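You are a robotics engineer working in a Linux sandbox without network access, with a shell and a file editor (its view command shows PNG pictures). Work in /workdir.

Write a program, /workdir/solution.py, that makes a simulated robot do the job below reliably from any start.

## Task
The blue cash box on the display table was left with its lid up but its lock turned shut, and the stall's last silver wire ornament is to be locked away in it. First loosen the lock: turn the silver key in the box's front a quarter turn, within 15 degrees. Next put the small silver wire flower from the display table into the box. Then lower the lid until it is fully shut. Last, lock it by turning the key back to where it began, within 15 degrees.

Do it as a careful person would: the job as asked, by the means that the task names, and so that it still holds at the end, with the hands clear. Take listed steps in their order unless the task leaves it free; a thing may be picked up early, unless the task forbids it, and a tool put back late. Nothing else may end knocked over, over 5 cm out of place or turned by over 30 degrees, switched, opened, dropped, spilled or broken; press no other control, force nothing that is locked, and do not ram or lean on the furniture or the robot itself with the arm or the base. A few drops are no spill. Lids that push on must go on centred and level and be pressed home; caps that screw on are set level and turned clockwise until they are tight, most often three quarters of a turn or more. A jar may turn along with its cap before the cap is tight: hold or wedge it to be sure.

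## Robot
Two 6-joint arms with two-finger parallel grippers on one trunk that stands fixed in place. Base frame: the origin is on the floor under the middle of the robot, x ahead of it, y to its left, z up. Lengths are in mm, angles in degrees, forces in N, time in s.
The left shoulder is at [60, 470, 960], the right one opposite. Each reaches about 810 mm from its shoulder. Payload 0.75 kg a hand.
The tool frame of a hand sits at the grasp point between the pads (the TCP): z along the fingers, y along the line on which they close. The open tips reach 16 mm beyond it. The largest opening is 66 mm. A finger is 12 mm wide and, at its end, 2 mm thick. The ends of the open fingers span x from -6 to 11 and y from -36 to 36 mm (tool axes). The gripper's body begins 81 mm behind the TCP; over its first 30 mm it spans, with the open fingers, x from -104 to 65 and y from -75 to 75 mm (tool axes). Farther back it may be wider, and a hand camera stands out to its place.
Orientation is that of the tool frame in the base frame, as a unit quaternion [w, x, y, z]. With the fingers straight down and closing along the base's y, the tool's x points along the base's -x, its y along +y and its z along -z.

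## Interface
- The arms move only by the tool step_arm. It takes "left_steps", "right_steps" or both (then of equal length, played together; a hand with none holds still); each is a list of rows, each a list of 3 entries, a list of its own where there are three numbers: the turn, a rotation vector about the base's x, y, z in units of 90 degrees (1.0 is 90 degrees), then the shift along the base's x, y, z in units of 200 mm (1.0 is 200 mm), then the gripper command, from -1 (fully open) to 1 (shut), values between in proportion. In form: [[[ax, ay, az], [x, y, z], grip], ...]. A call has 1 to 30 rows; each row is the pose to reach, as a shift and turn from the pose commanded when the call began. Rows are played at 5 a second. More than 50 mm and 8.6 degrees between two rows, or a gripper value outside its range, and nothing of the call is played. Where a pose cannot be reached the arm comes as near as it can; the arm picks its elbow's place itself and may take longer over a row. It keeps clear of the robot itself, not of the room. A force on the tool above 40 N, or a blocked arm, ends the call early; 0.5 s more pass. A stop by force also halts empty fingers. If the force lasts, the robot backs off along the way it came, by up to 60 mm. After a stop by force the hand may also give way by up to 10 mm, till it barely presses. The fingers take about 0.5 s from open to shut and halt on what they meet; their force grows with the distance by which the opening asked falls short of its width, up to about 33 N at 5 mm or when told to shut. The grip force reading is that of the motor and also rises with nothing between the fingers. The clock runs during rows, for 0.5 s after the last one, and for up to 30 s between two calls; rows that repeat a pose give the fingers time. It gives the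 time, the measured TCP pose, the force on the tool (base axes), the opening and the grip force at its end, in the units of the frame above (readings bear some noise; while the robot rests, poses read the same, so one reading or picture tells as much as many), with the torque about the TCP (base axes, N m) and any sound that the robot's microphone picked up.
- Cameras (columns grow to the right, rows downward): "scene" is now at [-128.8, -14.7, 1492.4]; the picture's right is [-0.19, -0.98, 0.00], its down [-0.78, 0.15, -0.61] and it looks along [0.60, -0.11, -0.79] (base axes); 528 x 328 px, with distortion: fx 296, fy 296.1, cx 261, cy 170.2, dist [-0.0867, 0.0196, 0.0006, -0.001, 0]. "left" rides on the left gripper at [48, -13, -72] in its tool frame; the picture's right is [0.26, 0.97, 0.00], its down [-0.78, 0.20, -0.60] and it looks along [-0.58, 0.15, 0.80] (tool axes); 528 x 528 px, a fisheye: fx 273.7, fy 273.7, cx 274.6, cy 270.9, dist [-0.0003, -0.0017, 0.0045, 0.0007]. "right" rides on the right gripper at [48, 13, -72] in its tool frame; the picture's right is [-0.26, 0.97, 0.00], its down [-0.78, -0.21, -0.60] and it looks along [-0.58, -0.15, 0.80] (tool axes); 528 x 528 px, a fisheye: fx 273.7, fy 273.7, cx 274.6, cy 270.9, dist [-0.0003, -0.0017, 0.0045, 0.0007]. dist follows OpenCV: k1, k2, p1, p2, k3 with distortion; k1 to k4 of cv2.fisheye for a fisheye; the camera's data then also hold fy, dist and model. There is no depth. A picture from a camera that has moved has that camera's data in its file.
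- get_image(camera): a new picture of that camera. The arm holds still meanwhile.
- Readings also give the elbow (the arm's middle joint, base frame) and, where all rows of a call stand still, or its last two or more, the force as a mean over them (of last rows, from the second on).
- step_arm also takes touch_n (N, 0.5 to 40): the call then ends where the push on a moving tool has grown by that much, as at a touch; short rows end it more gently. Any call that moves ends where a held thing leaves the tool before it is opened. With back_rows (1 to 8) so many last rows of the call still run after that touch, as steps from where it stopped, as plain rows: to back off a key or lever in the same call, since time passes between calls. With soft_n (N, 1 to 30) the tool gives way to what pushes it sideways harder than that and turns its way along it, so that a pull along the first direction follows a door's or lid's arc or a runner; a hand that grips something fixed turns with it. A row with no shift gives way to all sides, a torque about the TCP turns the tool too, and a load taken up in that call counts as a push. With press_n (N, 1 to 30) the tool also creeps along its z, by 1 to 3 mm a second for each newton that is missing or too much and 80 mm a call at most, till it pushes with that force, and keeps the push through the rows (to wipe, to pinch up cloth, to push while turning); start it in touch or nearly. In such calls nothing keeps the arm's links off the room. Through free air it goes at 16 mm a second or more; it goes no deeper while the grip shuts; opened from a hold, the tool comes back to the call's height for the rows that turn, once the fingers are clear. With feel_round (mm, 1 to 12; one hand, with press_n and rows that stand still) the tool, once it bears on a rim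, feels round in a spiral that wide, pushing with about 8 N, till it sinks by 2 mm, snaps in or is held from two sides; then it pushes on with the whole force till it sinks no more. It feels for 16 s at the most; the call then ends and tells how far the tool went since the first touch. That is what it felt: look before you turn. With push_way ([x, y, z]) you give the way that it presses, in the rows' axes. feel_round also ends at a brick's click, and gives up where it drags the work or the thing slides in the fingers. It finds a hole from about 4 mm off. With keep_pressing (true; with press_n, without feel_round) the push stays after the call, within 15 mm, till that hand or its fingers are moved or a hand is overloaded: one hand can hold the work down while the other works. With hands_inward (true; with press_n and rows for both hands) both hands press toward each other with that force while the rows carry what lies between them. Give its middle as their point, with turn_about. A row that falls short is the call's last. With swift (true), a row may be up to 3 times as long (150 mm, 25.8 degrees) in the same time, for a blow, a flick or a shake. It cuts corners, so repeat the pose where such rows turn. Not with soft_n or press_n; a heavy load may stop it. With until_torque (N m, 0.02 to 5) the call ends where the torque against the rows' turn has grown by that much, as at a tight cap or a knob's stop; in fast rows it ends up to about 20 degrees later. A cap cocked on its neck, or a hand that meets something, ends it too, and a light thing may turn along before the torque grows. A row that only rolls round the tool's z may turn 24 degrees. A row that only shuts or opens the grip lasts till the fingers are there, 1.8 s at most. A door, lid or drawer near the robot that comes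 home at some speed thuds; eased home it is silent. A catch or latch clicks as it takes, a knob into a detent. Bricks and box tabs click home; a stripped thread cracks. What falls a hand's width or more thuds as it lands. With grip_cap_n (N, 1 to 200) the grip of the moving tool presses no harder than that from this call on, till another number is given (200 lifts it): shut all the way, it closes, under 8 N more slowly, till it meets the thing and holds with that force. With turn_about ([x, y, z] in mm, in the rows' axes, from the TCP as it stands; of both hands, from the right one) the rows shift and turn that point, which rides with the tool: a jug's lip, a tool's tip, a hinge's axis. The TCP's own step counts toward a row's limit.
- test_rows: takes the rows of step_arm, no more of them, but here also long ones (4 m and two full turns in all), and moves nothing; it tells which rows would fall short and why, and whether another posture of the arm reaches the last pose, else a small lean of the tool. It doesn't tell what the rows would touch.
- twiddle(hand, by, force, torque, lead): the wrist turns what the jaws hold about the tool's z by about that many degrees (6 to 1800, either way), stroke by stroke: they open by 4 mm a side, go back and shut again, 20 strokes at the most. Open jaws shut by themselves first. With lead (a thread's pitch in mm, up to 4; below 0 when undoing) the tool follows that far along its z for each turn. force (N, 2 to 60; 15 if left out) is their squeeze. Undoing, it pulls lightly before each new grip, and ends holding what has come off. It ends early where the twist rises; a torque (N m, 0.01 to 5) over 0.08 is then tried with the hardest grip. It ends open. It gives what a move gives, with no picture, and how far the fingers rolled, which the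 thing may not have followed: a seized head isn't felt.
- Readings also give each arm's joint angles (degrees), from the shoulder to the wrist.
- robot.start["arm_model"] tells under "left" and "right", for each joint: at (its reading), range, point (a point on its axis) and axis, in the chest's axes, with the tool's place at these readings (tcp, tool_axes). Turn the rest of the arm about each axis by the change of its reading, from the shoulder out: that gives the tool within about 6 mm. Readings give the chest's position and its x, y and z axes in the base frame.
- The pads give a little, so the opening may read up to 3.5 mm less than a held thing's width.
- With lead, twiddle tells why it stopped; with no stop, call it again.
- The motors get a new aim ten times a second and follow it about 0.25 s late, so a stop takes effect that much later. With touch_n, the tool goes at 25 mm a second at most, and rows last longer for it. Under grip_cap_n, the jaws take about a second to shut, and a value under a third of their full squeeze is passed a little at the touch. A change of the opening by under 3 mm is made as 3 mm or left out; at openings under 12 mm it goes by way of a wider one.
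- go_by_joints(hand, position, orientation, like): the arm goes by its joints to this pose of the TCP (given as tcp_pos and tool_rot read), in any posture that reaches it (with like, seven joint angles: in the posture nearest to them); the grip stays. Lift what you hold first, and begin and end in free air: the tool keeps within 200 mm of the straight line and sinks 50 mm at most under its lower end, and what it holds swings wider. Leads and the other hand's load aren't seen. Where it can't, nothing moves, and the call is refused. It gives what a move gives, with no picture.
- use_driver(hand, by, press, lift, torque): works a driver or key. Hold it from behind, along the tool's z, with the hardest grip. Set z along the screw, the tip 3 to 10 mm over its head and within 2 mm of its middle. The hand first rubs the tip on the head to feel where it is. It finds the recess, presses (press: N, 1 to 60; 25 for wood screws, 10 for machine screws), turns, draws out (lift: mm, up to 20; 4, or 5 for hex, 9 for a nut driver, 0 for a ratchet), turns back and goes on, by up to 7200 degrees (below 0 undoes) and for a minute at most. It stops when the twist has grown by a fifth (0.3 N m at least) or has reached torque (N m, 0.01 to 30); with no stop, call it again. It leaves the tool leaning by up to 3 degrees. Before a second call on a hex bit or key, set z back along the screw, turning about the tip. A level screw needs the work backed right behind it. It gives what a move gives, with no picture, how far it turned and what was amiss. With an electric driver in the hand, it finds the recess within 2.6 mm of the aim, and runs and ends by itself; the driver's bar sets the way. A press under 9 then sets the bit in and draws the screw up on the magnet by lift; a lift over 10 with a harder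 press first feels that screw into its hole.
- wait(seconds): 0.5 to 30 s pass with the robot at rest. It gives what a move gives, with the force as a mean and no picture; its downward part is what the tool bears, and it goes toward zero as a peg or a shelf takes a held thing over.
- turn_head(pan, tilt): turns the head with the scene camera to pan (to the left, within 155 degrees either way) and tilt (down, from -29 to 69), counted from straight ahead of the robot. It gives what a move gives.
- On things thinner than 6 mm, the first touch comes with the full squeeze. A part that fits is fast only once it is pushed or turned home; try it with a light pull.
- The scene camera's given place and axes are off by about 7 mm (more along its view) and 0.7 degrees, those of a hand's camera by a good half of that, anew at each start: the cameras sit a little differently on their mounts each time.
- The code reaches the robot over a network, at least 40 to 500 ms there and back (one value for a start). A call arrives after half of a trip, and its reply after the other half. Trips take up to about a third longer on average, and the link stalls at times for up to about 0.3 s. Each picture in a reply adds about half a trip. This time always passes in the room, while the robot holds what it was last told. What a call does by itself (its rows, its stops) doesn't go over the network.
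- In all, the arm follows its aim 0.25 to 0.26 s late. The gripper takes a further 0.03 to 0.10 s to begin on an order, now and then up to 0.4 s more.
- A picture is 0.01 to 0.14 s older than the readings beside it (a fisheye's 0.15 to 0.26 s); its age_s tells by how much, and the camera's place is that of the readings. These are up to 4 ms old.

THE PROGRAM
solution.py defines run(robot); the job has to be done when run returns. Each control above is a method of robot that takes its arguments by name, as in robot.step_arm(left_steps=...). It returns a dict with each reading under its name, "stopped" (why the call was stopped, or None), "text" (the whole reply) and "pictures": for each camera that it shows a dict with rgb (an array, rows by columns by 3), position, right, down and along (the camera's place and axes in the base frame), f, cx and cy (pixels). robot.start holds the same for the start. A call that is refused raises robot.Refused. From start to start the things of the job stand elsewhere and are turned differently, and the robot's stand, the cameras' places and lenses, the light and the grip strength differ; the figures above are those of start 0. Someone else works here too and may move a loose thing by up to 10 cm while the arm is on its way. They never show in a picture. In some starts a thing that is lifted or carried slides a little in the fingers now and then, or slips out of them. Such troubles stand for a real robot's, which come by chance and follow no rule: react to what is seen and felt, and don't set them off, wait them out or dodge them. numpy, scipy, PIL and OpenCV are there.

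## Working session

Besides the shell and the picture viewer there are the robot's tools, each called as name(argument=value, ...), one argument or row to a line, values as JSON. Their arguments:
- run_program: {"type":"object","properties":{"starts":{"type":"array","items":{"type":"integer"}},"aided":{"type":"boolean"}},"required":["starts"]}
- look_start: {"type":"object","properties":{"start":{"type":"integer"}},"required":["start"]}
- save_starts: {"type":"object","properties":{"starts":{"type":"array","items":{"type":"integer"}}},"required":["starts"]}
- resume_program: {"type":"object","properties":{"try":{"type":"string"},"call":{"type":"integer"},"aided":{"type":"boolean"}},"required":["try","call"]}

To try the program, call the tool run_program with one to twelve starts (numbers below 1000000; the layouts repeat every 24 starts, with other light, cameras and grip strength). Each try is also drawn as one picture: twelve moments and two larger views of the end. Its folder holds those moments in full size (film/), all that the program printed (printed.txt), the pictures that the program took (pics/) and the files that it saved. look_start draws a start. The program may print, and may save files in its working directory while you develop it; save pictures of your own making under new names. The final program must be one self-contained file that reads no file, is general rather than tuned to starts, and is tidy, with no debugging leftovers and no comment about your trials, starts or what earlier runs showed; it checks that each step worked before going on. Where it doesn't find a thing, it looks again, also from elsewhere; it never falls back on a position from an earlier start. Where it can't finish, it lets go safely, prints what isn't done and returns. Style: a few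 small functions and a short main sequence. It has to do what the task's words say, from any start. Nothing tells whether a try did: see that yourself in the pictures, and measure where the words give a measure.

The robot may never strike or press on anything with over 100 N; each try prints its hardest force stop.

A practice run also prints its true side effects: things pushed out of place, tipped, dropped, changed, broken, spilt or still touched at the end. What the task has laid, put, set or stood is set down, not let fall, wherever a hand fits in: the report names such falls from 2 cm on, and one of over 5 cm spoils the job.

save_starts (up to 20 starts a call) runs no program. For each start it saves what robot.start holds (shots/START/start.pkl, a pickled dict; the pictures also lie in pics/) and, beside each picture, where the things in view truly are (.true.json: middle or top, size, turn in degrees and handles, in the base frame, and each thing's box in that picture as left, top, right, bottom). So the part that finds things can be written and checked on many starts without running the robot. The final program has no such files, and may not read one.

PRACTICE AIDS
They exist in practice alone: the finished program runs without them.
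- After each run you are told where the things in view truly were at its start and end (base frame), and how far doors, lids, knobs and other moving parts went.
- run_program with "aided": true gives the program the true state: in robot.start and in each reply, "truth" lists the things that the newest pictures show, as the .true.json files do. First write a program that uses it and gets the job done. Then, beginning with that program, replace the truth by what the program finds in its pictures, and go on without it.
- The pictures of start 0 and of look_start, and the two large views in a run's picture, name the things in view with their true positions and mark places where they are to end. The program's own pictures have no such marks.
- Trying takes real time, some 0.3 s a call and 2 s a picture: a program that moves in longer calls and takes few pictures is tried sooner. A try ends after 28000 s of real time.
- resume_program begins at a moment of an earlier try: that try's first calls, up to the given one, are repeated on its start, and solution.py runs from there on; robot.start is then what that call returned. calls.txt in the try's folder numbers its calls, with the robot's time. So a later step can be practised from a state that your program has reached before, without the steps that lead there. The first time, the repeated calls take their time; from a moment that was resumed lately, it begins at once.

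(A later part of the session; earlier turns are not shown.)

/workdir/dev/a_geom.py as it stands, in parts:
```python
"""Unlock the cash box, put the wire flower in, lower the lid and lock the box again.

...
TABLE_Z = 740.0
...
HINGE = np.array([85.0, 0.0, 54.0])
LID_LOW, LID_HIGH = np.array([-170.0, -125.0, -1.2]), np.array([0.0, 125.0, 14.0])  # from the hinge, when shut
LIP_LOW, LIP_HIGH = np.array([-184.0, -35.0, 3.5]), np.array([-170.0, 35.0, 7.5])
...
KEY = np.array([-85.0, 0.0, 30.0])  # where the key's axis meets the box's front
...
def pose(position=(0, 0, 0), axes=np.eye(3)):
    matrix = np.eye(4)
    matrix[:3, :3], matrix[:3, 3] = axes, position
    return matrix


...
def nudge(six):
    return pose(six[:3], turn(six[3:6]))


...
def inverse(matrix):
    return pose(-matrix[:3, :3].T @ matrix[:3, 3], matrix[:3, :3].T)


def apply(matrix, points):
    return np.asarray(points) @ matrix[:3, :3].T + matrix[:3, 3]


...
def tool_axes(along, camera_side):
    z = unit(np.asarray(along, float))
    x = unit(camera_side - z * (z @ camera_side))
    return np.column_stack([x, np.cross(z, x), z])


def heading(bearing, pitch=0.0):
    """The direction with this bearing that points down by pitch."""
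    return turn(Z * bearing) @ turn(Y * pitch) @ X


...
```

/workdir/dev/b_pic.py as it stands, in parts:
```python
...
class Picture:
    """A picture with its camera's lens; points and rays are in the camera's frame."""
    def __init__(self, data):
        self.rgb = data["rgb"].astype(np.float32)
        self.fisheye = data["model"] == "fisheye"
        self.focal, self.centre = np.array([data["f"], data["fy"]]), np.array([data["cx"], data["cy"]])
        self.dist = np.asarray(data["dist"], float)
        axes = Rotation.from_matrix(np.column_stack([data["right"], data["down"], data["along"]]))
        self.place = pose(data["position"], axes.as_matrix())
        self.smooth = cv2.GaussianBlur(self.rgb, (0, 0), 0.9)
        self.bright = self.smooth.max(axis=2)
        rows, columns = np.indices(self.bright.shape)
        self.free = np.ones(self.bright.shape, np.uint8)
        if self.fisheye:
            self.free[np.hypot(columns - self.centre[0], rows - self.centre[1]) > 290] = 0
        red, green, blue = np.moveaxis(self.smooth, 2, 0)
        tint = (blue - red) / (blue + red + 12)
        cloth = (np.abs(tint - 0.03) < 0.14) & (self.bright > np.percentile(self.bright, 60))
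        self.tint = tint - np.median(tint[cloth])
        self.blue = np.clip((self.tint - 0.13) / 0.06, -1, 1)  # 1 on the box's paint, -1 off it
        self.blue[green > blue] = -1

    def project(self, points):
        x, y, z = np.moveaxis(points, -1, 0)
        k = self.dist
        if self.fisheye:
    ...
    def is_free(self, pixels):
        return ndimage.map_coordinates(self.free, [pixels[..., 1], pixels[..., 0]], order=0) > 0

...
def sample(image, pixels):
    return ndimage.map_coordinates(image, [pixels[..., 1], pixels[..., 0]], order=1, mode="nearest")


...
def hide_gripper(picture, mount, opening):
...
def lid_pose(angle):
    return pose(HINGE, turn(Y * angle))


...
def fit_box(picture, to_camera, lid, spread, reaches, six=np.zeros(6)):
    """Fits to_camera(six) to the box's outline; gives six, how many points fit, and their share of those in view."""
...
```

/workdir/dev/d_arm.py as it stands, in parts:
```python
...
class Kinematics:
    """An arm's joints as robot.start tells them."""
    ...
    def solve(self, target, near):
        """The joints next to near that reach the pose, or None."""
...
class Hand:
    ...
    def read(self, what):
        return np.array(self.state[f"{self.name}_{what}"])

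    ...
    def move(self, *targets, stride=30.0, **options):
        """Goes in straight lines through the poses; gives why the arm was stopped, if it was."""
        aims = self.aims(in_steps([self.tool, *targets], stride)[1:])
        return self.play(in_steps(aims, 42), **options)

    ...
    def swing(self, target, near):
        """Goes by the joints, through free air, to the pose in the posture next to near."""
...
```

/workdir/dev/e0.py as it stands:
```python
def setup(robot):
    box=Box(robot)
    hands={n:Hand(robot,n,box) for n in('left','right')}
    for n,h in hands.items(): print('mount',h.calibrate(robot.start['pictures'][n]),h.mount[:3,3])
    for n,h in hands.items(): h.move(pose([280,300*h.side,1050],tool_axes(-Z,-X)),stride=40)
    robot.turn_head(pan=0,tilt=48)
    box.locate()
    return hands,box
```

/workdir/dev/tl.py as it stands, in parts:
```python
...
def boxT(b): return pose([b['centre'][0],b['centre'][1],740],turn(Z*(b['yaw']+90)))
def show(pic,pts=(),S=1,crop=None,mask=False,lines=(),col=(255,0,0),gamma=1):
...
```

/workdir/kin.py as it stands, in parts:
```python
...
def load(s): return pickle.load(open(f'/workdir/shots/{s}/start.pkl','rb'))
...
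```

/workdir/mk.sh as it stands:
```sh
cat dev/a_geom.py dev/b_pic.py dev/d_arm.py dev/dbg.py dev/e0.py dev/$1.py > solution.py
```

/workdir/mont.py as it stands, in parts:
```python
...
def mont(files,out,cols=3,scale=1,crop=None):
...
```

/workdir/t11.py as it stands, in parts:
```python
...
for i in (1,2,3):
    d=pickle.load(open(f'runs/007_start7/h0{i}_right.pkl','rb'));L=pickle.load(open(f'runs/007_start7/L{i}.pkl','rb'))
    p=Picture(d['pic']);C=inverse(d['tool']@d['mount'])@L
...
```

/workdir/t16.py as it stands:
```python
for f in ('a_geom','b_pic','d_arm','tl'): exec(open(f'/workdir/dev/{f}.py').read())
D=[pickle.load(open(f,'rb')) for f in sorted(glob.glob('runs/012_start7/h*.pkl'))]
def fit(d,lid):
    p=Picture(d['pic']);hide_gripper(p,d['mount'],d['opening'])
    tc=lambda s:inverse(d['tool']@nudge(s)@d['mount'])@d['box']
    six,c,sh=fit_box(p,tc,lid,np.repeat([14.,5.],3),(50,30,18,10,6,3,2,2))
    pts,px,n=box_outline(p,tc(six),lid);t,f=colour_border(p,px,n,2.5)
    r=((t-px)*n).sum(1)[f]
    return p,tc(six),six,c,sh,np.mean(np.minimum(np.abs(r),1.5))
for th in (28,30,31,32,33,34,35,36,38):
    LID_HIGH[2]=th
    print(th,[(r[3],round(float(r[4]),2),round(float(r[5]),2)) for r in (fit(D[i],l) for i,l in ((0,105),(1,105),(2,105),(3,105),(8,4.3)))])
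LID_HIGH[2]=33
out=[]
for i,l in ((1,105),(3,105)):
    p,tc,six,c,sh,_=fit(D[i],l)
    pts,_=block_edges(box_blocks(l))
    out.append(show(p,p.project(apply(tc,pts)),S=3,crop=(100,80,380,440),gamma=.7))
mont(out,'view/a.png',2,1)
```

View /workdir/view/a.png

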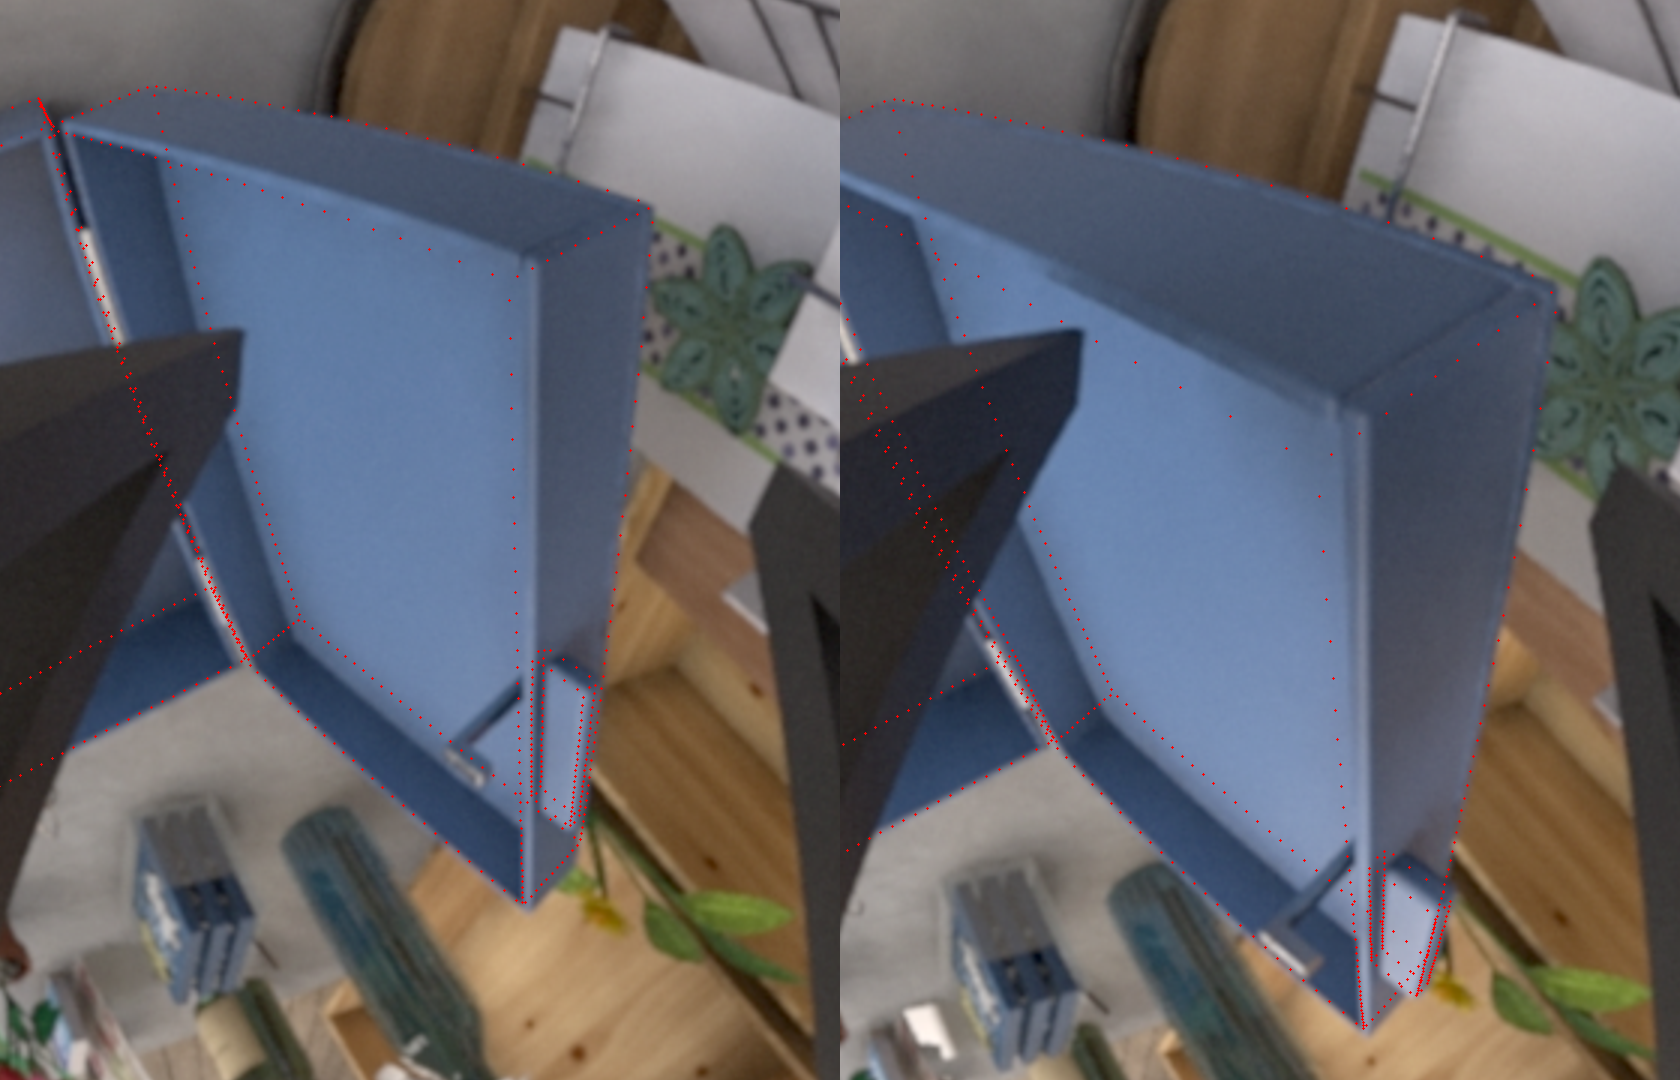

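```bash
cd /workdir && cat > t17.py <<'E'
exec(open('t16.py').read().split('for th in')[0])
LID_HIGH[2]=32
def model(v):
    L,z0,H,TL,t0,t1,TW,r=v
    lp=lambda *p:apply(lid_pose(105),p)
    return dict(fls=lp(-L,125,z0),flt=lp(-L,125,H),rls=lp(-r,125,z0),rlt=lp(-r,125,H),frs=lp(-L,-125,z0),frt=lp(-L,-125,H),brr=np.array([85,-125,53.]),
      a=lp(-L,TW,t0),b=lp(-L-TL,TW,t0),c=lp(-L-TL,TW,t1),d=lp(-L,TW,t1),e=lp(-L,-TW,t0),f=lp(-L-TL,-TW,t0))
obs=[(1,0,dict(fls=(536,262),flt=(653,208),rls=(62,120),rlt=(150,87),frs=(530,907),frt=(580,845),brr=(250,662),a=(541,657),b=(583,686),c=(597,684),d=(560,655),e=(540,802),f=(572,826))),
(3,840,dict(fls=(1368,412),flt=(1553,287),frs=(1368,1030),rlt=(895,103),brr=(1055,745),a=(1386,856),b=(1438,898),c=(1453,893),f=(1417,995),e=(1382,965)))]
F=[fit(D[i],105) for i,_,_ in obs]
def res(x):
    M=model(x[:8]);r=[]
    for k,(i,off,o) in enumerate(obs):
        p,tc=F[k][:2];T=nudge(x[8+6*k:14+6*k])@tc
        for n,uv in o.items(): r+=list(p.project(apply(T,M[n]))-((np.array(uv)-[off,0]+.5)/3-.5+[100,80]))
    return np.r_[r,(x[1]-0)/1,(x[7])/1,(x[0]-170)/1]
R=least_squares(res,np.r_[170,0,32,14,4,8,35,0,np.zeros(12)])
print(R.x,R.fun)
E
python3 t17.py
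```

```text
[170.2    0.86  28.64  12.04   3.87   6.53  34.6    0.37   1.12  -1.59  -1.13  -0.38   0.15   0.31   2.05  -4.15   1.72  -1.3   -0.12   0.33] [-0.02  1.23  0.47 -0.48  0.11 -0.03 -0.71 -0.29  0.59 -0.4  -0.35  3.24  0.43 -0.59  0.73  0.24  1.68  1.02 -0.3  -1.05 -2.88 -1.69 -0.09 -0.82  0.32 -0.37  0.13  0.35  1.07 -0.58  0.83  0.96 -0.21
  0.62  0.96  0.41 -1.32  0.47  0.5   0.98 -1.1  -1.3   0.2  -0.8  -1.14 -0.95  0.86  0.37  0.2 ]
```

```bash
cd /workdir && sed -i 's/np.array(\[-170.0, -125.0, -1.2\]), np.array(\[0.0, 125.0, 14.0\])/np.array([-170.0, -125.0, -1.2]), np.array([0.0, 125.0, 30.0])/' dev/a_geom.py && cat > t18.py <<'E'
for f in ('a_geom','b_pic','d_arm','tl'): exec(open(f'/workdir/dev/{f}.py').read())
out=[]
for run,ns in (('008_start2',(1,2,3,6,9,10)),('007_start7',(1,2,3,5,6,7))):
  for n in ns:
    fs=glob.glob(f'runs/{run}/h{n:02d}*.pkl')
    if not fs: continue
    d=pickle.load(open(fs[0],'rb'))
    p=Picture(d['pic']);hide_gripper(p,d['mount'],d['opening'])
    tc=lambda s:inverse(d['tool']@nudge(s)@d['mount'])@d['box']
    six,c,sh=fit_box(p,tc,105,np.repeat([14.,5.],3),(50,30,18,10,6,3,2,2))
    k=[t['now'] for t in (d['truth'] or []) if 'key' in t['name']]
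    print(run,n,c,sh,k)
    u,v=p.project(apply(tc(six),KEY-20*X)).astype(int)
    out.append(show(p,[],S=3,crop=(u-65,v-65,u+65,v+65),gamma=.8))
mont(out,'view/a.png',4,1)
E
python3 t18.py
```

```text
008_start2 1 130 0.8024691358024691 [0.0]
008_start2 2 120 0.8053691275167785 [0.0]
008_start2 3 104 0.7591240875912408 [0.0]
008_start2 6 59 0.7283950617283951 [90.0]
008_start2 9 107 0.656441717791411 [0.0]
008_start2 10 110 0.8208955223880597 [0.0]
007_start7 1 51 0.796875 [0.0]
007_start7 2 49 0.7777777777777778 [0.0]
007_start7 3 49 0.765625 [0.0]
```

View /workdir/view/a.png

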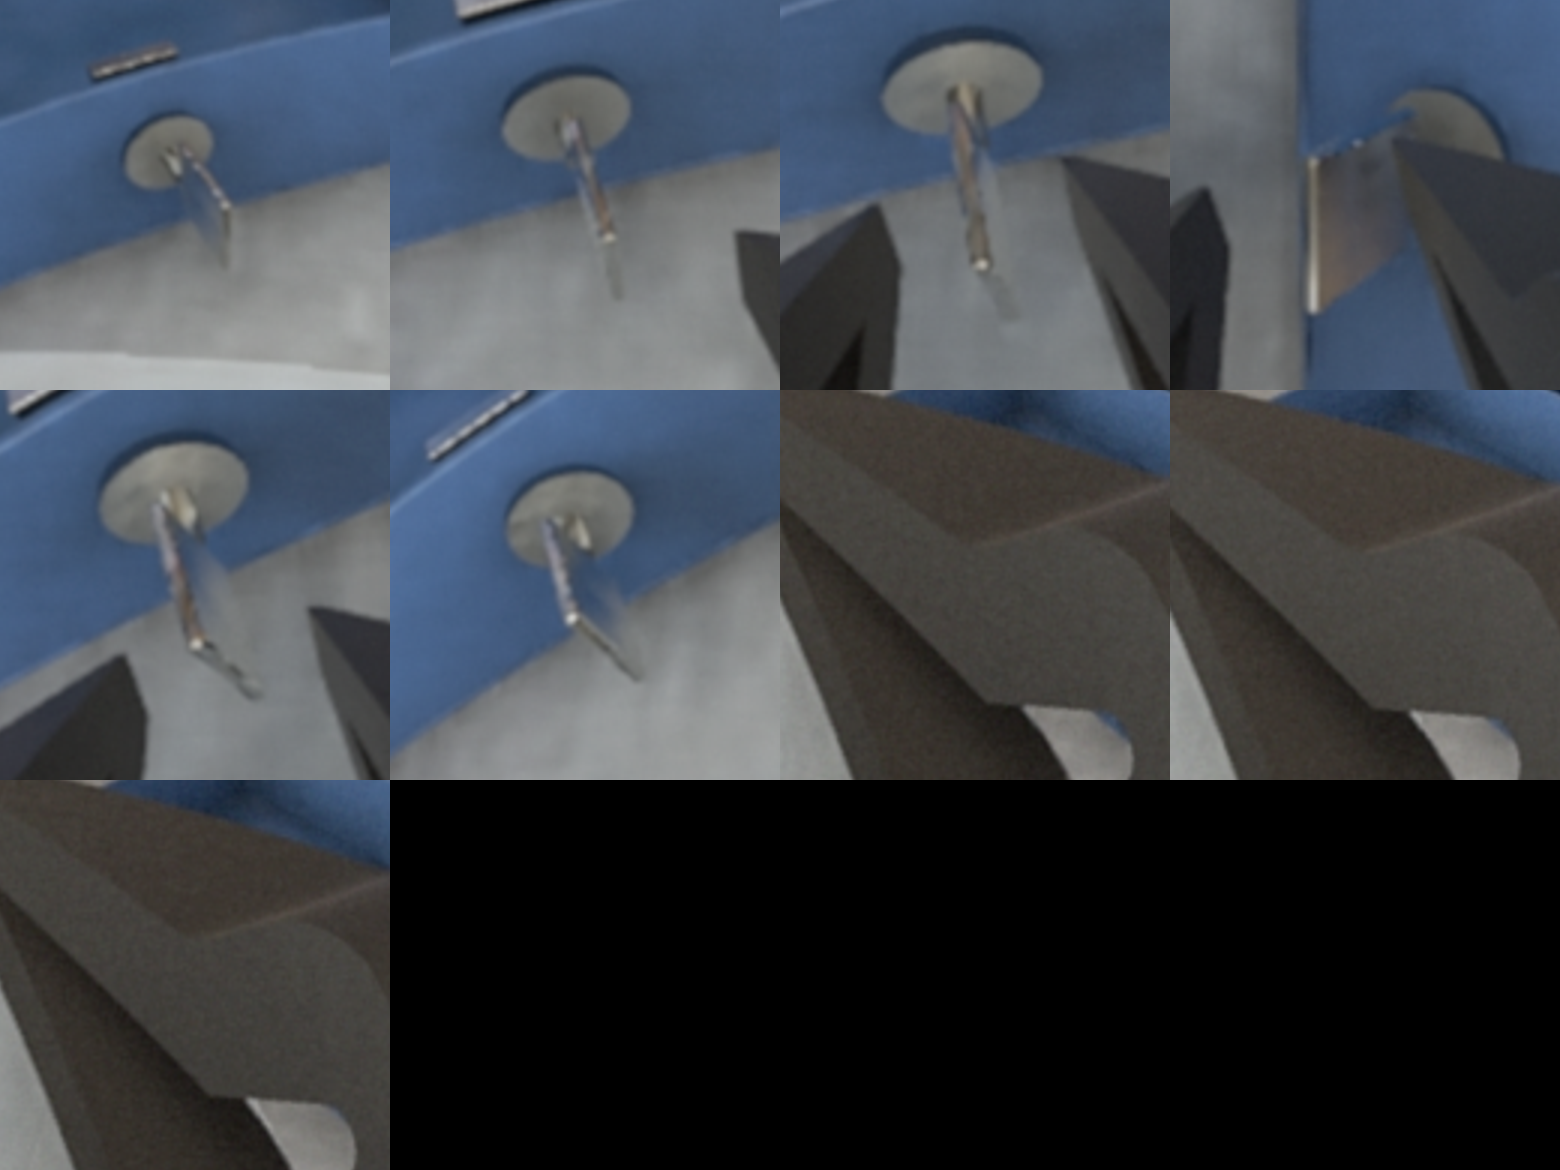

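```bash
cd /workdir && python3 - <<'E'
s=open('dev/b_pic.py').read()
s=s.replace("""        self.blue[green > blue] = -1
""","""        self.blue[green > blue] = -1
        hue = np.log(self.smooth + 15)
        hue -= hue.mean(axis=2, keepdims=True)
        self.colour = np.linalg.norm(hue - np.median(hue[cloth], axis=0), axis=2)  # how unlike the grey cloth
""")
open('dev/b_pic.py','w').write(s)
E
cat > dev/c_find.py <<'E'


# ---------------------------------------------------------------- finding the flower, what stands by it, and the key

def mean_within(image, inner, outer):
    """The image's mean over a ring round each pixel."""
    radius = np.hypot(*np.mgrid[-outer:outer + 1, -outer:outer + 1])
    ring = ((radius >= inner) & (radius <= outer)).astype(np.float32)
    return cv2.filter2D(image.astype(np.float32), -1, ring / ring.sum(), borderType=cv2.BORDER_CONSTANT)


def top_view(picture, to_camera, middle, reach):
    """A level millimetre grid at the flower's height: its points, their pixels, which are seen and which show wire."""
    x, y = np.mgrid[-reach:reach + 1.0, -reach:reach + 1.0]
    points = np.stack([middle[0] + x, middle[1] + y, np.full_like(x, TABLE_Z + FLOWER_MIDDLE)], axis=-1)
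    pixels = picture.project(apply(to_camera, points))
    light = np.clip(60 * np.log(sample(picture.bright, pixels) / 8 + 1), 0, 255).astype(np.uint8)
    seen = picture.is_free(pixels)
    return points, pixels, seen, seen & (cv2.absdiff(light, cv2.medianBlur(light, 11)) > 6)


def find_flower(picture, to_camera, middle, reach):
    """The flower's foot, as the middle of a knot of colourless wire with bare cloth round it, or None."""
    points, pixels, seen, wire = top_view(picture, to_camera, middle, reach)
    coloured = ndimage.binary_dilation(seen & (sample(picture.colour, pixels) > 0.3), iterations=3)
    wire &= ~coloured
    around = mean_within(seen, 33, 42)
    bare = 1 - mean_within(3 * wire + coloured, 33, 42) / (around + 0.01)
    score = mean_within(wire, 0, 22) * (bare > 0.6) * bare * (around > 0.3) * (mean_within(coloured, 0, 22) < 0.15)
    best = np.unravel_index(score.argmax(), score.shape)
    if score[best] < 0.08:
        return None
    own = points[wire & (np.linalg.norm(points - points[best], axis=-1) < 33)]
    return np.append(np.percentile(own[:, :2], [4, 96], axis=0).mean(axis=0), TABLE_Z)


def find_clutter(views, middle):
    """The points of the space over the table, round middle, that look coloured from every side that sees them."""
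    points = np.mgrid[-220:221:8.0, -220:221:8.0, 8:170:8.0].reshape(3, -1).T + [middle[0], middle[1], TABLE_Z]
    filled, witnesses = np.ones(len(points), bool), np.zeros(len(points))
    for picture, to_camera in views:
        pixels = picture.project(apply(to_camera, points))
        seen = picture.is_free(pixels)
        filled &= ~seen | (sample(cv2.dilate(picture.colour, np.ones((3, 3))), pixels) > 0.3)
        witnesses += seen
    return points[filled & (witnesses > 1)]
E
sed -i 's/^PLATE_RADIUS.*/&\nFLOWER_MIDDLE = 24.0  # the height of the middle of its head/' dev/a_geom.py
cat > t19.py <<'E'
for f in ('a_geom','b_pic','c_find','d_arm','tl'): exec(open(f'/workdir/dev/{f}.py').read())
out=[]
for run in ('009_start1','009_start8','009_start17'):
  for n in (1,2,3,4):
    d=pickle.load(open(glob.glob(f'runs/{run}/h{n:02d}*.pkl')[0],'rb'))
    p=Picture(d['pic']);hide_gripper(p,d['mount'],d['opening'])
    tool=d['tool']
    if n==1:
        six,c,sh=fit_box(p,lambda s:inverse(tool@nudge(s)@d['mount'])@d['box'],105,np.repeat([14.,5.],3),(50,30,18,10,6,3,2,2));tool=tool@nudge(six)
        T={t['name']:t for t in d['truth']};B=boxT(T['cash box'])@pose(3*X)
    tc=inverse(tool@d['mount'])
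    f=[t for t in d['truth'] if 'wire' in t['name']][0];F=apply(d['box']@inverse(B),f['centre'])
    t=time.time();r=find_flower(p,tc,[570,-130],200)
    points,pixels,seen,wire=top_view(p,tc,[570,-130],200)
    print(run,n,None if r is None else r-F,time.time()-t)
    im=np.stack([sample(p.rgb[...,c],pixels) for c in range(3)],-1)*(0.5+.5*seen[...,None])
    im[wire]=[255,255,0];im[sample(p.colour,pixels)>.3]*=[1,.3,1]
    out.append(im[::-1,::-1].astype(np.uint8))
mont(out,'view/a.png',4,1)
E
python3 t19.py
```

```text
009_start1 1 [  3.34  -1.31 -22.  ] 0.09078073501586914
009_start1 2 [ -0.05  -2.79 -22.  ] 0.08158254623413086
009_start1 3 [ -0.81  -1.35 -22.  ] 0.08634018898010254
009_start1 4 [-38.56  10.42 -22.  ] 0.08805584907531738
009_start8 1 [ -5.8    1.38 -22.  ] 0.07919549942016602
009_start8 2 [  1.2   -0.62 -22.  ] 0.08724808692932129
009_start8 3 [ -2.14   4.21 -22.  ] 0.08740091323852539
009_start8 4 [ -1.02  -1.71 -22.  ] 0.08771610260009766
009_start17 1 [ -3.44   1.27 -22.  ] 0.08302640914916992
009_start17 2 [ -3.94  -2.43 -22.  ] 0.08538675308227539
009_start17 3 [ -1.43  -0.99 -22.  ] 0.0827946662902832
009_start17 4 [  14.02 -109.17  -22.  ] 0.08233261108398438
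```

View /workdir/view/a.png

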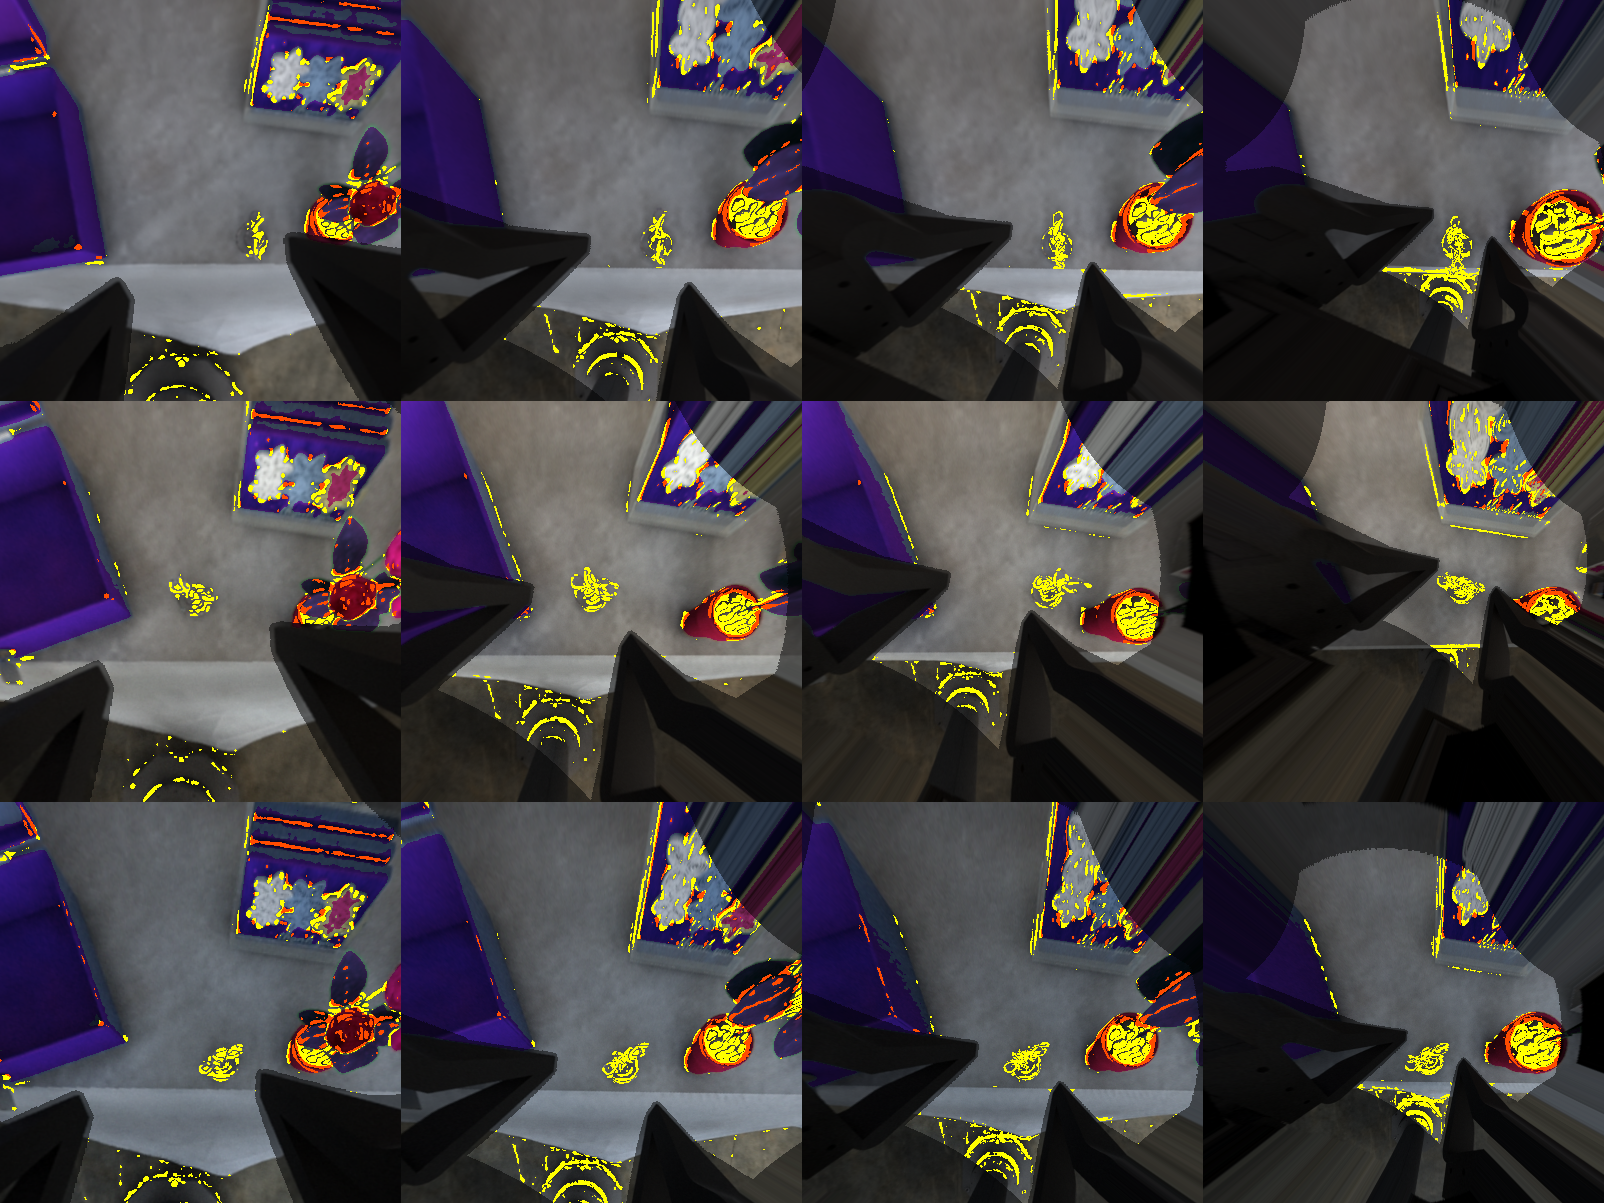

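```bash
cd /workdir && cat > dev/e6.py <<'E'
def run(robot):
    hands,box=setup(robot)
    h=hands['right']
    def P(r,z=900): return pose(np.array([60,-470,0])+heading(43)*r+z*Z,tool_axes(heading(43,45),Z))
    h.swing(P(660,860),[50,30,80,-40,60,-130])
    for r in (690,705,715,725,732,738,742,700,738):
        h.move(P(r,860));print((h.tool-P(r,860))[:3,3])
    for z in (830,860,830,860):
        h.move(P(735,z),stride=15);print((h.tool-P(735,z))[:3,3])
    h.move(P(660,860));h.move(P(738,860));h.move(P(660,860))
E
sh mk.sh e6
```

```text
(no output)
```

run_program(
  starts=[43,5],
  aided=true,
)

```text
start 43: the program crashed; ended at 6 s after 4 calls; force stops 0; side effects: none; picture: runs/013_start43/film.png
truly, at the start (base frame, mm): cash box key middle [500.0, 120.0, 774.0], turned to 0.0 degrees (shut 0.0, open 90.0); wire flower middle [569.0, -99.0, 762.0], turned 92.0 degrees; cash box middle [582.0, 155.0, 768.0], turned -66.0 degrees; cash box lid middle [699.0, 208.0, 874.0], turned to 105.0 degrees (shut 0.0, open 105.0); potted pink roses middle [538.0, -200.0, 814.0], turned -90.0 degrees
truly, at the end (base frame, mm): cash box key middle [500.0, 120.0, 774.0], turned to 0.0 degrees (shut 0.0, open 90.0); wire flower middle [569.0, -99.0, 762.0], turned 92.0 degrees; cash box middle [582.0, 155.0, 768.0], turned -66.0 degrees; cash box lid middle [699.0, 208.0, 874.0], turned to 105.0 degrees (shut 0.0, open 105.0); black loop flower middle [564.0, -463.0, 836.0], turned -89.0 degrees; potted pink roses middle [538.0, -200.0, 814.0], turned -90.0 degrees; contact card bundle middle [562.0, -339.0, 773.0], turned -104.0 degrees; picture sign middle [614.0, -352.0, 826.0], turned -104.0 degrees; business card stand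 middle [562.0, -339.0, 760.0], turned -104.0 degrees; potted scarlet roses middle [585.0, 459.0, 813.0], turned -90.0 degrees
truly, parts that move: cash box key turns from 0 (shut) to 90 (open) degrees: 0 at the start, 0 to 0 on the way, 0 at the end; cash box lid turns from 0 (shut) to 105 (open) degrees: 105 at the start, 105 to 105 on the way, 105 at the end
mount True [ 48.1 -12.6 -77.2]
mount True [ 49.7  12.1 -70.3]
  [2.1] l step_arm  box-rel [ 279.2  300.2 1053.4] q [ 37. -16. 108.   0.  87.  37.] w 66.0 0.1 F [10. -8.  5.] M [0.3 0.3 0. ]  
  [4.1] r step_arm  box-rel [ 278.  -301.5 1056. ] q [ 38. -16. 108.   0.  87.  38.] w 66.0 0.1 F [10.  8.  7.] M [-0.2  0.2 -0. ]  
  locate True (array([573.7, 143.1, 740. ]), np.float64(23.9))
Traceback (most recent call last):
  File "solution.py", line 629, in run
    h.swing(P(660,860),[50,30,80,-40,60,-130])
    ~~~~~~~^^^^^^^^^^^^^^^^^^^^^^^^^^^^^^^^^^^
  File "solution.py", line 531, in swing
    raise Failure(f"the {self.name} hand cannot reach where it should go")
<run_path>.Failure: the right hand cannot reach where it should go

start 5: the program crashed; ended at 5 s after 4 calls; force stops 0; side effects: none; picture: runs/013_start5/film.png
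truly, at the start (base frame, mm): cash box key middle [502.0, 117.0, 774.0], turned to 0.0 degrees (shut 0.0, open 90.0); wire flower middle [620.0, -60.0, 762.0], turned 110.0 degrees; cash box middle [586.0, 145.0, 768.0], turned -70.0 degrees; cash box lid middle [707.0, 189.0, 874.0], turned to 105.0 degrees (shut 0.0, open 105.0); potted pink roses middle [538.0, -200.0, 814.0], turned -90.0 degrees
truly, at the end (base frame, mm): cash box key middle [502.0, 117.0, 774.0], turned to 0.0 degrees (shut 0.0, open 90.0); wire flower middle [620.0, -60.0, 762.0], turned 110.0 degrees; cash box middle [586.0, 145.0, 768.0], turned -70.0 degrees; cash box lid middle [707.0, 189.0, 874.0], turned to 105.0 degrees (shut 0.0, open 105.0); black loop flower middle [563.0, -463.0, 836.0], turned -89.0 degrees; potted pink roses middle [538.0, -200.0, 814.0], turned -90.0 degrees; contact card bundle middle [561.0, -339.0, 773.0], turned -104.0 degrees; picture sign middle [614.0, -352.0, 826.0], turned -104.0 degrees; business card stand middle [561.0, -339.0, 760.0], turned -104.0 degrees; potted scarlet roses middle [585.0, 459.0, 813.0], turned -90.0 degrees
truly, parts that move: cash box key turns from 0 (shut) to 90 (open) degrees: 0 at the start, 0 to 0 on the way, 0 at the end; cash box lid turns from 0 (shut) to 105 (open) degrees: 105 at the start, 105 to 105 on the way, 105 at the end
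mount True [ 41.8  -8.6 -69.7]
mount True [ 49.2   7.6 -72.4]
  [2.1] l step_arm  box-rel [ 279.5  300.3 1054.1] q [ 38. -16. 108.   0.  88.  37.] w 66.0 0.0 F [10. -7.  6.] M [0.3 0.1 0.1]  
  [4.1] r step_arm  box-rel [ 278.2 -300.8 1057. ] q [ 37. -16. 108.   1.  88.  37.] w 66.0 0.1 F [8. 7. 5.] M [-0.2  0.2 -0. ]  
  locate True (array([605.9, 139.1, 740. ]), np.float64(20.2))
Traceback (most recent call last):
  File "solution.py", line 629, in run
    h.swing(P(660,860),[50,30,80,-40,60,-130])
    ~~~~~~~^^^^^^^^^^^^^^^^^^^^^^^^^^^^^^^^^^^
  File "solution.py", line 531, in swing
    raise Failure(f"the {self.name} hand cannot reach where it should go")
<run_path>.Failure: the right hand cannot reach where it should go
```

```bash
cd /workdir && cut -c1-330 runs/013_start43/printed.txt
```

```text
mount True [ 48.1 -12.6 -77.2]
mount True [ 49.7  12.1 -70.3]
  [2.1] l step_arm  box-rel [ 279.2  300.2 1053.4] q [ 37. -16. 108.   0.  87.  37.] w 66.0 0.1 F [10. -8.  5.] M [0.3 0.3 0. ]  
  [4.1] r step_arm  box-rel [ 278.  -301.5 1056. ] q [ 38. -16. 108.   0.  87.  38.] w 66.0 0.1 F [10.  8.  7.] M [-0.2  0.2 -0. ]  
  locate True (array([573.7, 143.1, 740. ]), np.float64(23.9))
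Traceback (most recent call last):
  File "solution.py", line 629, in run
    h.swing(P(660,860),[50,30,80,-40,60,-130])
    ~~~~~~~^^^^^^^^^^^^^^^^^^^^^^^^^^^^^^^^^^^
  File "solution.py", line 531, in swing
    raise Failure(f"the {self.name} hand cannot reach where it should go")
<run_path>.Failure: the right hand cannot reach where it should go
```

```bash
cd /workdir && sed -i 's/tool_axes(heading(43,45),Z)/tool_axes(heading(28,47),Z)/; s/(690,705,715,725,732,738,742,700,738)/(690,700,710,718,724,728,700,728)/; s/P(735,z)/P(722,z)/g; s/P(738,860)/P(726,860)/' dev/e6.py && sh mk.sh e6 && python3 - <<'E'
for f in ('a_geom','b_pic','d_arm'): exec(open(f'/workdir/dev/{f}.py').read())
from kin import load
K=Kinematics(load(5),'right')
for r in (660,700,720,728):
    print(K.solve(pose(np.array([60,-470,0])+heading(43)*r+860*Z,tool_axes(heading(28,47),Z)),[50,30,80,-40,60,-130]))
E
```

```text
[  46.80435724   45.43710542   68.57665796  -28.50904148   27.42296048
 -140.33872509]
[  46.53750152   54.91817146   50.09703886  -21.93635881   35.47216424
 -148.12512335]
[  46.41785285   61.81433763   36.47860648  -18.88367766   41.72979329
 -152.0563183 ]
[  46.37213656   65.95243777   28.23940751  -17.50123811   45.61477511
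 -153.97325282]
```

run_program(
  starts=[43,5],
  aided=true,
)

```text
start 43: the program ran to its end; ended at 28 s after 20 calls; force stops 0; side effects: none; picture: runs/014_start43/film.png
truly, at the start (base frame, mm): cash box key middle [500.0, 120.0, 774.0], turned to 0.0 degrees (shut 0.0, open 90.0); wire flower middle [569.0, -99.0, 762.0], turned 92.0 degrees; cash box middle [582.0, 155.0, 768.0], turned -66.0 degrees; cash box lid middle [699.0, 208.0, 874.0], turned to 105.0 degrees (shut 0.0, open 105.0); potted pink roses middle [538.0, -200.0, 814.0], turned -90.0 degrees
truly, at the end (base frame, mm): cash box key middle [500.0, 120.0, 774.0], turned to 0.0 degrees (shut 0.0, open 90.0); cash box middle [582.0, 155.0, 768.0], turned -66.0 degrees; cash box lid middle [699.0, 208.0, 874.0], turned to 105.0 degrees (shut 0.0, open 105.0); potted pink roses middle [538.0, -200.0, 814.0], turned -90.0 degrees; blue card pack middle [657.0, -170.0, 787.0], turned -98.0 degrees; blue card pack middle [675.0, -172.0, 787.0], turned -98.0 degrees; blue card pack middle [692.0, -175.0, 787.0], turned -98.0 degrees; right acrylic card tray middle [675.0, -172.0, 785.0], turned -98.0 degrees; ribbed blue vase middle [800.0, -206.0, 863.0], turned -90.0 degrees; contact card bundle middle [562.0, -339.0, 773.0], turned -104.0 degrees; picture sign middle [614.0, -352.0, 826.0], turned -104.0 degrees; business card stand middle [562.0, -339.0, 760.0], turned -104.0 degrees; yellow daisy sprig middle [898.0, -44.0, 897.0], turned -89.0 degrees; white dahlia bouquet middle [788.0, -186.0, 988.0], turned -90.0 degrees; slim clear vase middle [910.0, -59.0, 797.0], turned -90.0 degrees; teal flower card middle [799.0, 281.0, 867.0], turned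 -90.0 degrees
truly, parts that move: cash box key turns from 0 (shut) to 90 (open) degrees: 0 at the start, 0 to 0 on the way, 0 at the end; cash box lid turns from 0 (shut) to 105 (open) degrees: 105 at the start, 105 to 105 on the way, 105 at the end
7, 143.1, 740. ]), np.float64(23.9))
  [10.1] r go_by_joints  box-rel [ -99.9 -139.5  108.8] q [  47.   46.   70.  -28.   28. -140.] w 66.0 0.0 F [-14. -16.   3.] M [-0.2  0.2 -0.2]  
  [11.3] r step_arm  box-rel [ -65.9 -128.3  118.1] q [  46.   52.   55.  -23.   33. -146.] w 66.0 0.0 F [-19. -19.   2.] M [-0.1  0.  -0. ]  
[ 0.8 -1.5 -1.9]
  [12.2] r step_arm  box-rel [ -56.1 -123.1  120.2] q [  46.   55.   50.  -21.   36. -148.] w 66.0 0.1 F [-21. -23.   1.] M [ 0.2 -0.2  0.1]  
[0.4 0.4 0.2]
  [13.2] r step_arm  box-rel [ -46.9 -118.9  119. ] q [  47.   58.   44.  -21.   38. -149.] w 66.0 0.1 F [-22. -24.   2.] M [ 0.3 -0.2  0.1]  
[-0.3  1.2 -1. ]
  [14.2] r step_arm  box-rel [ -39.6 -119.   120.1] q [  46.   61.   38.  -19.   41. -152.] w 66.0 0.1 F [-24. -25.   1.] M [ 0.2 -0.2  0.1]  
[ 0.6 -1.5  0.1]
  [15.2] r step_arm  box-rel [ -34.6 -114.8  118.3] q [  46.   64.   34.  -18.   43. -153.] w 66.0 0.0 F [-25. -28.   2.] M [ 0.2 -0.3  0.1]  
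[-0.9  0.3 -1.7]
  [16.1] r step_arm  box-rel [ -29.2 -114.5  120.4] q [  46.   66.   28.  -18.   46. -154.] w 66.0 0.0 F [-24. -26.   1.] M [ 0.1 -0.2  0.1]  
[1.  0.1 0.4]
  [17.1] r step_arm  box-rel [ -54.3 -122.5  119.6] q [  47.   56.   48.  -22.   37. -148.] w 66.0 0.0 F [22. 22. -3.] M [-0.1  0.2 -0.1]  
[ 1.8  1.7 -0.4]
  [18.2] r step_arm  box-rel [ -32.9 -115.5  119.8] q [  46.   64.   33.  -18.   43. -153.] w 66.0 0.1 F [-23. -24.   1.] M [ 0.1 -0.2  0.1]  
[-2.  -2.4 -0.2]
  [19.3] r step_arm  box-rel [ -37.  -114.6   92.2] q [  47.   64.   37.  -20.   39. -150.] w 66.0 0.0 F [6. 6. 5.] M [-0.2  0.2 -0.1]  
[-1.7  0.9  2.2]
  [20.7] r step_arm  box-rel [ -34.4 -116.4  113.6] q [  46.   64.   32.  -18.   44. -153.] w 66.0 0.0 F [-4. -3. -8.] M [ 0.2 -0.2  0.1]  
[ 1.4  0.3 -6.4]
  [21.8] r step_arm  box-rel [ -38.7 -114.8   86.5] q [  47.   64.   38.  -21.   38. -150.] w 66.0 0.3 F [12. 11.  2.] M [-0.2  0.2 -0.1]  
[-3.2 -0.  -3.5]
  [23.4] r step_arm  box-rel [ -31.1 -117.4  123.9] q [  46.   64.   31.  -18.   44. -154.] w 66.0 0.1 F [-3. -3. -8.] M [ 0.1 -0.3  0.1]  
[4.8 0.7 3.9]
  [24.7] r step_arm  box-rel [ -93.6 -136.2  128. ] q [  47.   45.   69.  -29.   28. -140.] w 66.0 0.1 F [17. 18. -5.] M [-0.2  0.2 -0.1]  
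  [26.1] r step_arm  box-rel [ -34.5 -116.6  117.1] q [  46.   64.   34.  -18.   43. -153.] w 66.0 0.0 F [-23. -23.   2.] M [ 0.1 -0.2  0.1]  
  [27.4] r step_arm  box-rel [ -92.7 -134.2  122.1] q [  47.   46.   68.  -29.   28. -140.] w 66.0 0.1 F [18. 19. -6.] M [-0.2  0.2 -0.1]

start 5: the program ran to its end; ended at 25 s after 20 calls; force stops 0; side effects: none; picture: runs/014_start5/film.png
truly, at the start (base frame, mm): cash box key middle [502.0, 117.0, 774.0], turned to 0.0 degrees (shut 0.0, open 90.0); wire flower middle [620.0, -60.0, 762.0], turned 110.0 degrees; cash box middle [586.0, 145.0, 768.0], turned -70.0 degrees; cash box lid middle [707.0, 189.0, 874.0], turned to 105.0 degrees (shut 0.0, open 105.0); potted pink roses middle [538.0, -200.0, 814.0], turned -90.0 degrees
truly, at the end (base frame, mm): cash box key middle [502.0, 117.0, 774.0], turned to 0.0 degrees (shut 0.0, open 90.0); wire flower middle [620.0, -60.0, 762.0], turned 110.0 degrees; cash box middle [586.0, 145.0, 768.0], turned -70.0 degrees; cash box lid middle [707.0, 189.0, 874.0], turned to 105.0 degrees (shut 0.0, open 105.0); potted pink roses middle [538.0, -200.0, 814.0], turned -90.0 degrees; blue card pack middle [657.0, -170.0, 787.0], turned -98.0 degrees; blue card pack middle [675.0, -172.0, 787.0], turned -98.0 degrees; blue card pack middle [692.0, -175.0, 787.0], turned -98.0 degrees; right acrylic card tray middle [675.0, -172.0, 785.0], turned -98.0 degrees; ribbed blue vase middle [800.0, -206.0, 863.0], turned -90.0 degrees; contact card bundle middle [561.0, -339.0, 773.0], turned -104.0 degrees; picture sign middle [614.0, -352.0, 826.0], turned -104.0 degrees; white dahlia bouquet middle [788.0, -186.0, 988.0], turned -90.0 degrees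; yellow daisy sprig middle [898.0, -44.0, 897.0], turned -89.0 degrees; slim clear vase middle [910.0, -59.0, 797.0], turned -90.0 degrees; teal flower card middle [799.0, 281.0, 867.0], turned -90.0 degrees
truly, parts that move: cash box key turns from 0 (shut) to 90 (open) degrees: 0 at the start, 0 to 0 on the way, 0 at the end; cash box lid turns from 0 (shut) to 105 (open) degrees: 105 at the start, 105 to 105 on the way, 105 at the end
 139.3, 740. ]), np.float64(20.0))
  [9.4] r go_by_joints  box-rel [-118.1 -132.4  109.3] q [  47.   46.   69.  -29.   28. -140.] w 66.0 0.1 F [-12. -14.   4.] M [-0.2  0.2 -0.2]  
  [10.4] r step_arm  box-rel [ -87.8 -116.3  117.7] q [  47.   52.   56.  -24.   32. -146.] w 66.0 0.1 F [-16. -16.   2.] M [ 0.2 -0.2  0.1]  
[-1.  -0.7 -2.3]
  [11.2] r step_arm  box-rel [ -76.6 -111.5  119.1] q [  46.   55.   50.  -22.   36. -149.] w 66.0 0.0 F [-17. -18.   2.] M [ 0.2 -0.2  0.1]  
[ 0.6  0.9 -0.9]
  [12.0] r step_arm  box-rel [ -67.2 -108.1  119.7] q [  46.   58.   44.  -20.   38. -150.] w 66.0 0.1 F [-19. -20.   2.] M [ 0.2 -0.1  0.1]  
[ 0.8  0.5 -0.3]
  [12.8] r step_arm  box-rel [ -60.7 -105.3  119.3] q [  46.   61.   38.  -20.   41. -151.] w 66.0 0.0 F [-20. -21.   1.] M [ 0.2 -0.2  0.1]  
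[ 0.2 -0.1 -0.7]
  [13.7] r step_arm  box-rel [ -55.3 -102.3  119.9] q [  46.   64.   33.  -18.   43. -153.] w 66.0 0.1 F [-20. -22.   1.] M [ 0.2 -0.2  0.1]  
[-0.2  0.4 -0.1]
  [14.5] r step_arm  box-rel [ -52.2 -101.4  120.1] q [  46.   66.   28.  -17.   46. -154.] w 66.0 0.0 F [-21. -22.   2.] M [ 0.2 -0.2  0.1]  
[-0.5 -0.4  0.1]
  [15.3] r step_arm  box-rel [ -76.2 -111.7  119.1] q [  47.   56.   49.  -22.   36. -149.] w 66.0 0.1 F [20. 20. -3.] M [-0.1  0.2 -0.1]  
[ 1.   0.8 -0.9]
  [16.1] r step_arm  box-rel [ -53.  -101.2  121.8] q [  46.   65.   30.  -18.   44. -153.] w 66.0 0.0 F [-19. -20.   1.] M [ 0.1 -0.2  0. ]  
[-1.3 -0.5  1.8]
  [17.3] r step_arm  box-rel [ -58.4 -105.4   86. ] q [  46.   64.   38.  -20.   38. -150.] w 66.0 0.0 F [5. 6. 3.] M [-0.2  0.3 -0.1]  
[-0.5 -2.2 -4. ]
  [18.7] r step_arm  box-rel [ -54.6 -101.2  119.3] q [  46.   65.   31.  -18.   45. -154.] w 66.0 0.1 F [ 1. -0. -8.] M [ 0.2 -0.1  0.1]  
[ 1.6  3.1 -0.7]
  [20.1] r step_arm  box-rel [ -59.  -105.2   89.5] q [  46.   64.   38.  -21.   38. -150.] w 66.0 0.1 F [6. 7. 3.] M [-0.2  0.2 -0.1]  
[-1.2 -2.2 -0.5]
  [21.5] r step_arm  box-rel [ -54.  -102.1  121.4] q [  46.   64.   31.  -18.   45. -153.] w 66.0 0.1 F [-0. -0. -8.] M [ 0.2 -0.2  0.1]  
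[2.5 2.4 1.4]
  [22.7] r step_arm  box-rel [-114.2 -127.   124.5] q [  47.   45.   68.  -29.   28. -140.] w 66.0 0.0 F [15. 17. -5.] M [-0.2  0.2 -0.1]  
  [24.0] r step_arm  box-rel [ -55.9 -103.5  118.5] q [  46.   63.   34.  -18.   43. -153.] w 66.0 0.0 F [-21. -22.   3.] M [ 0.1 -0.2  0.1]  
  [25.2] r step_arm  box-rel [-113.1 -127.   121.8] q [  47.   46.   68.  -28.   28. -140.] w 66.0 0.1 F [15. 16. -5.] M [-0.1  0.2 -0.1]
```

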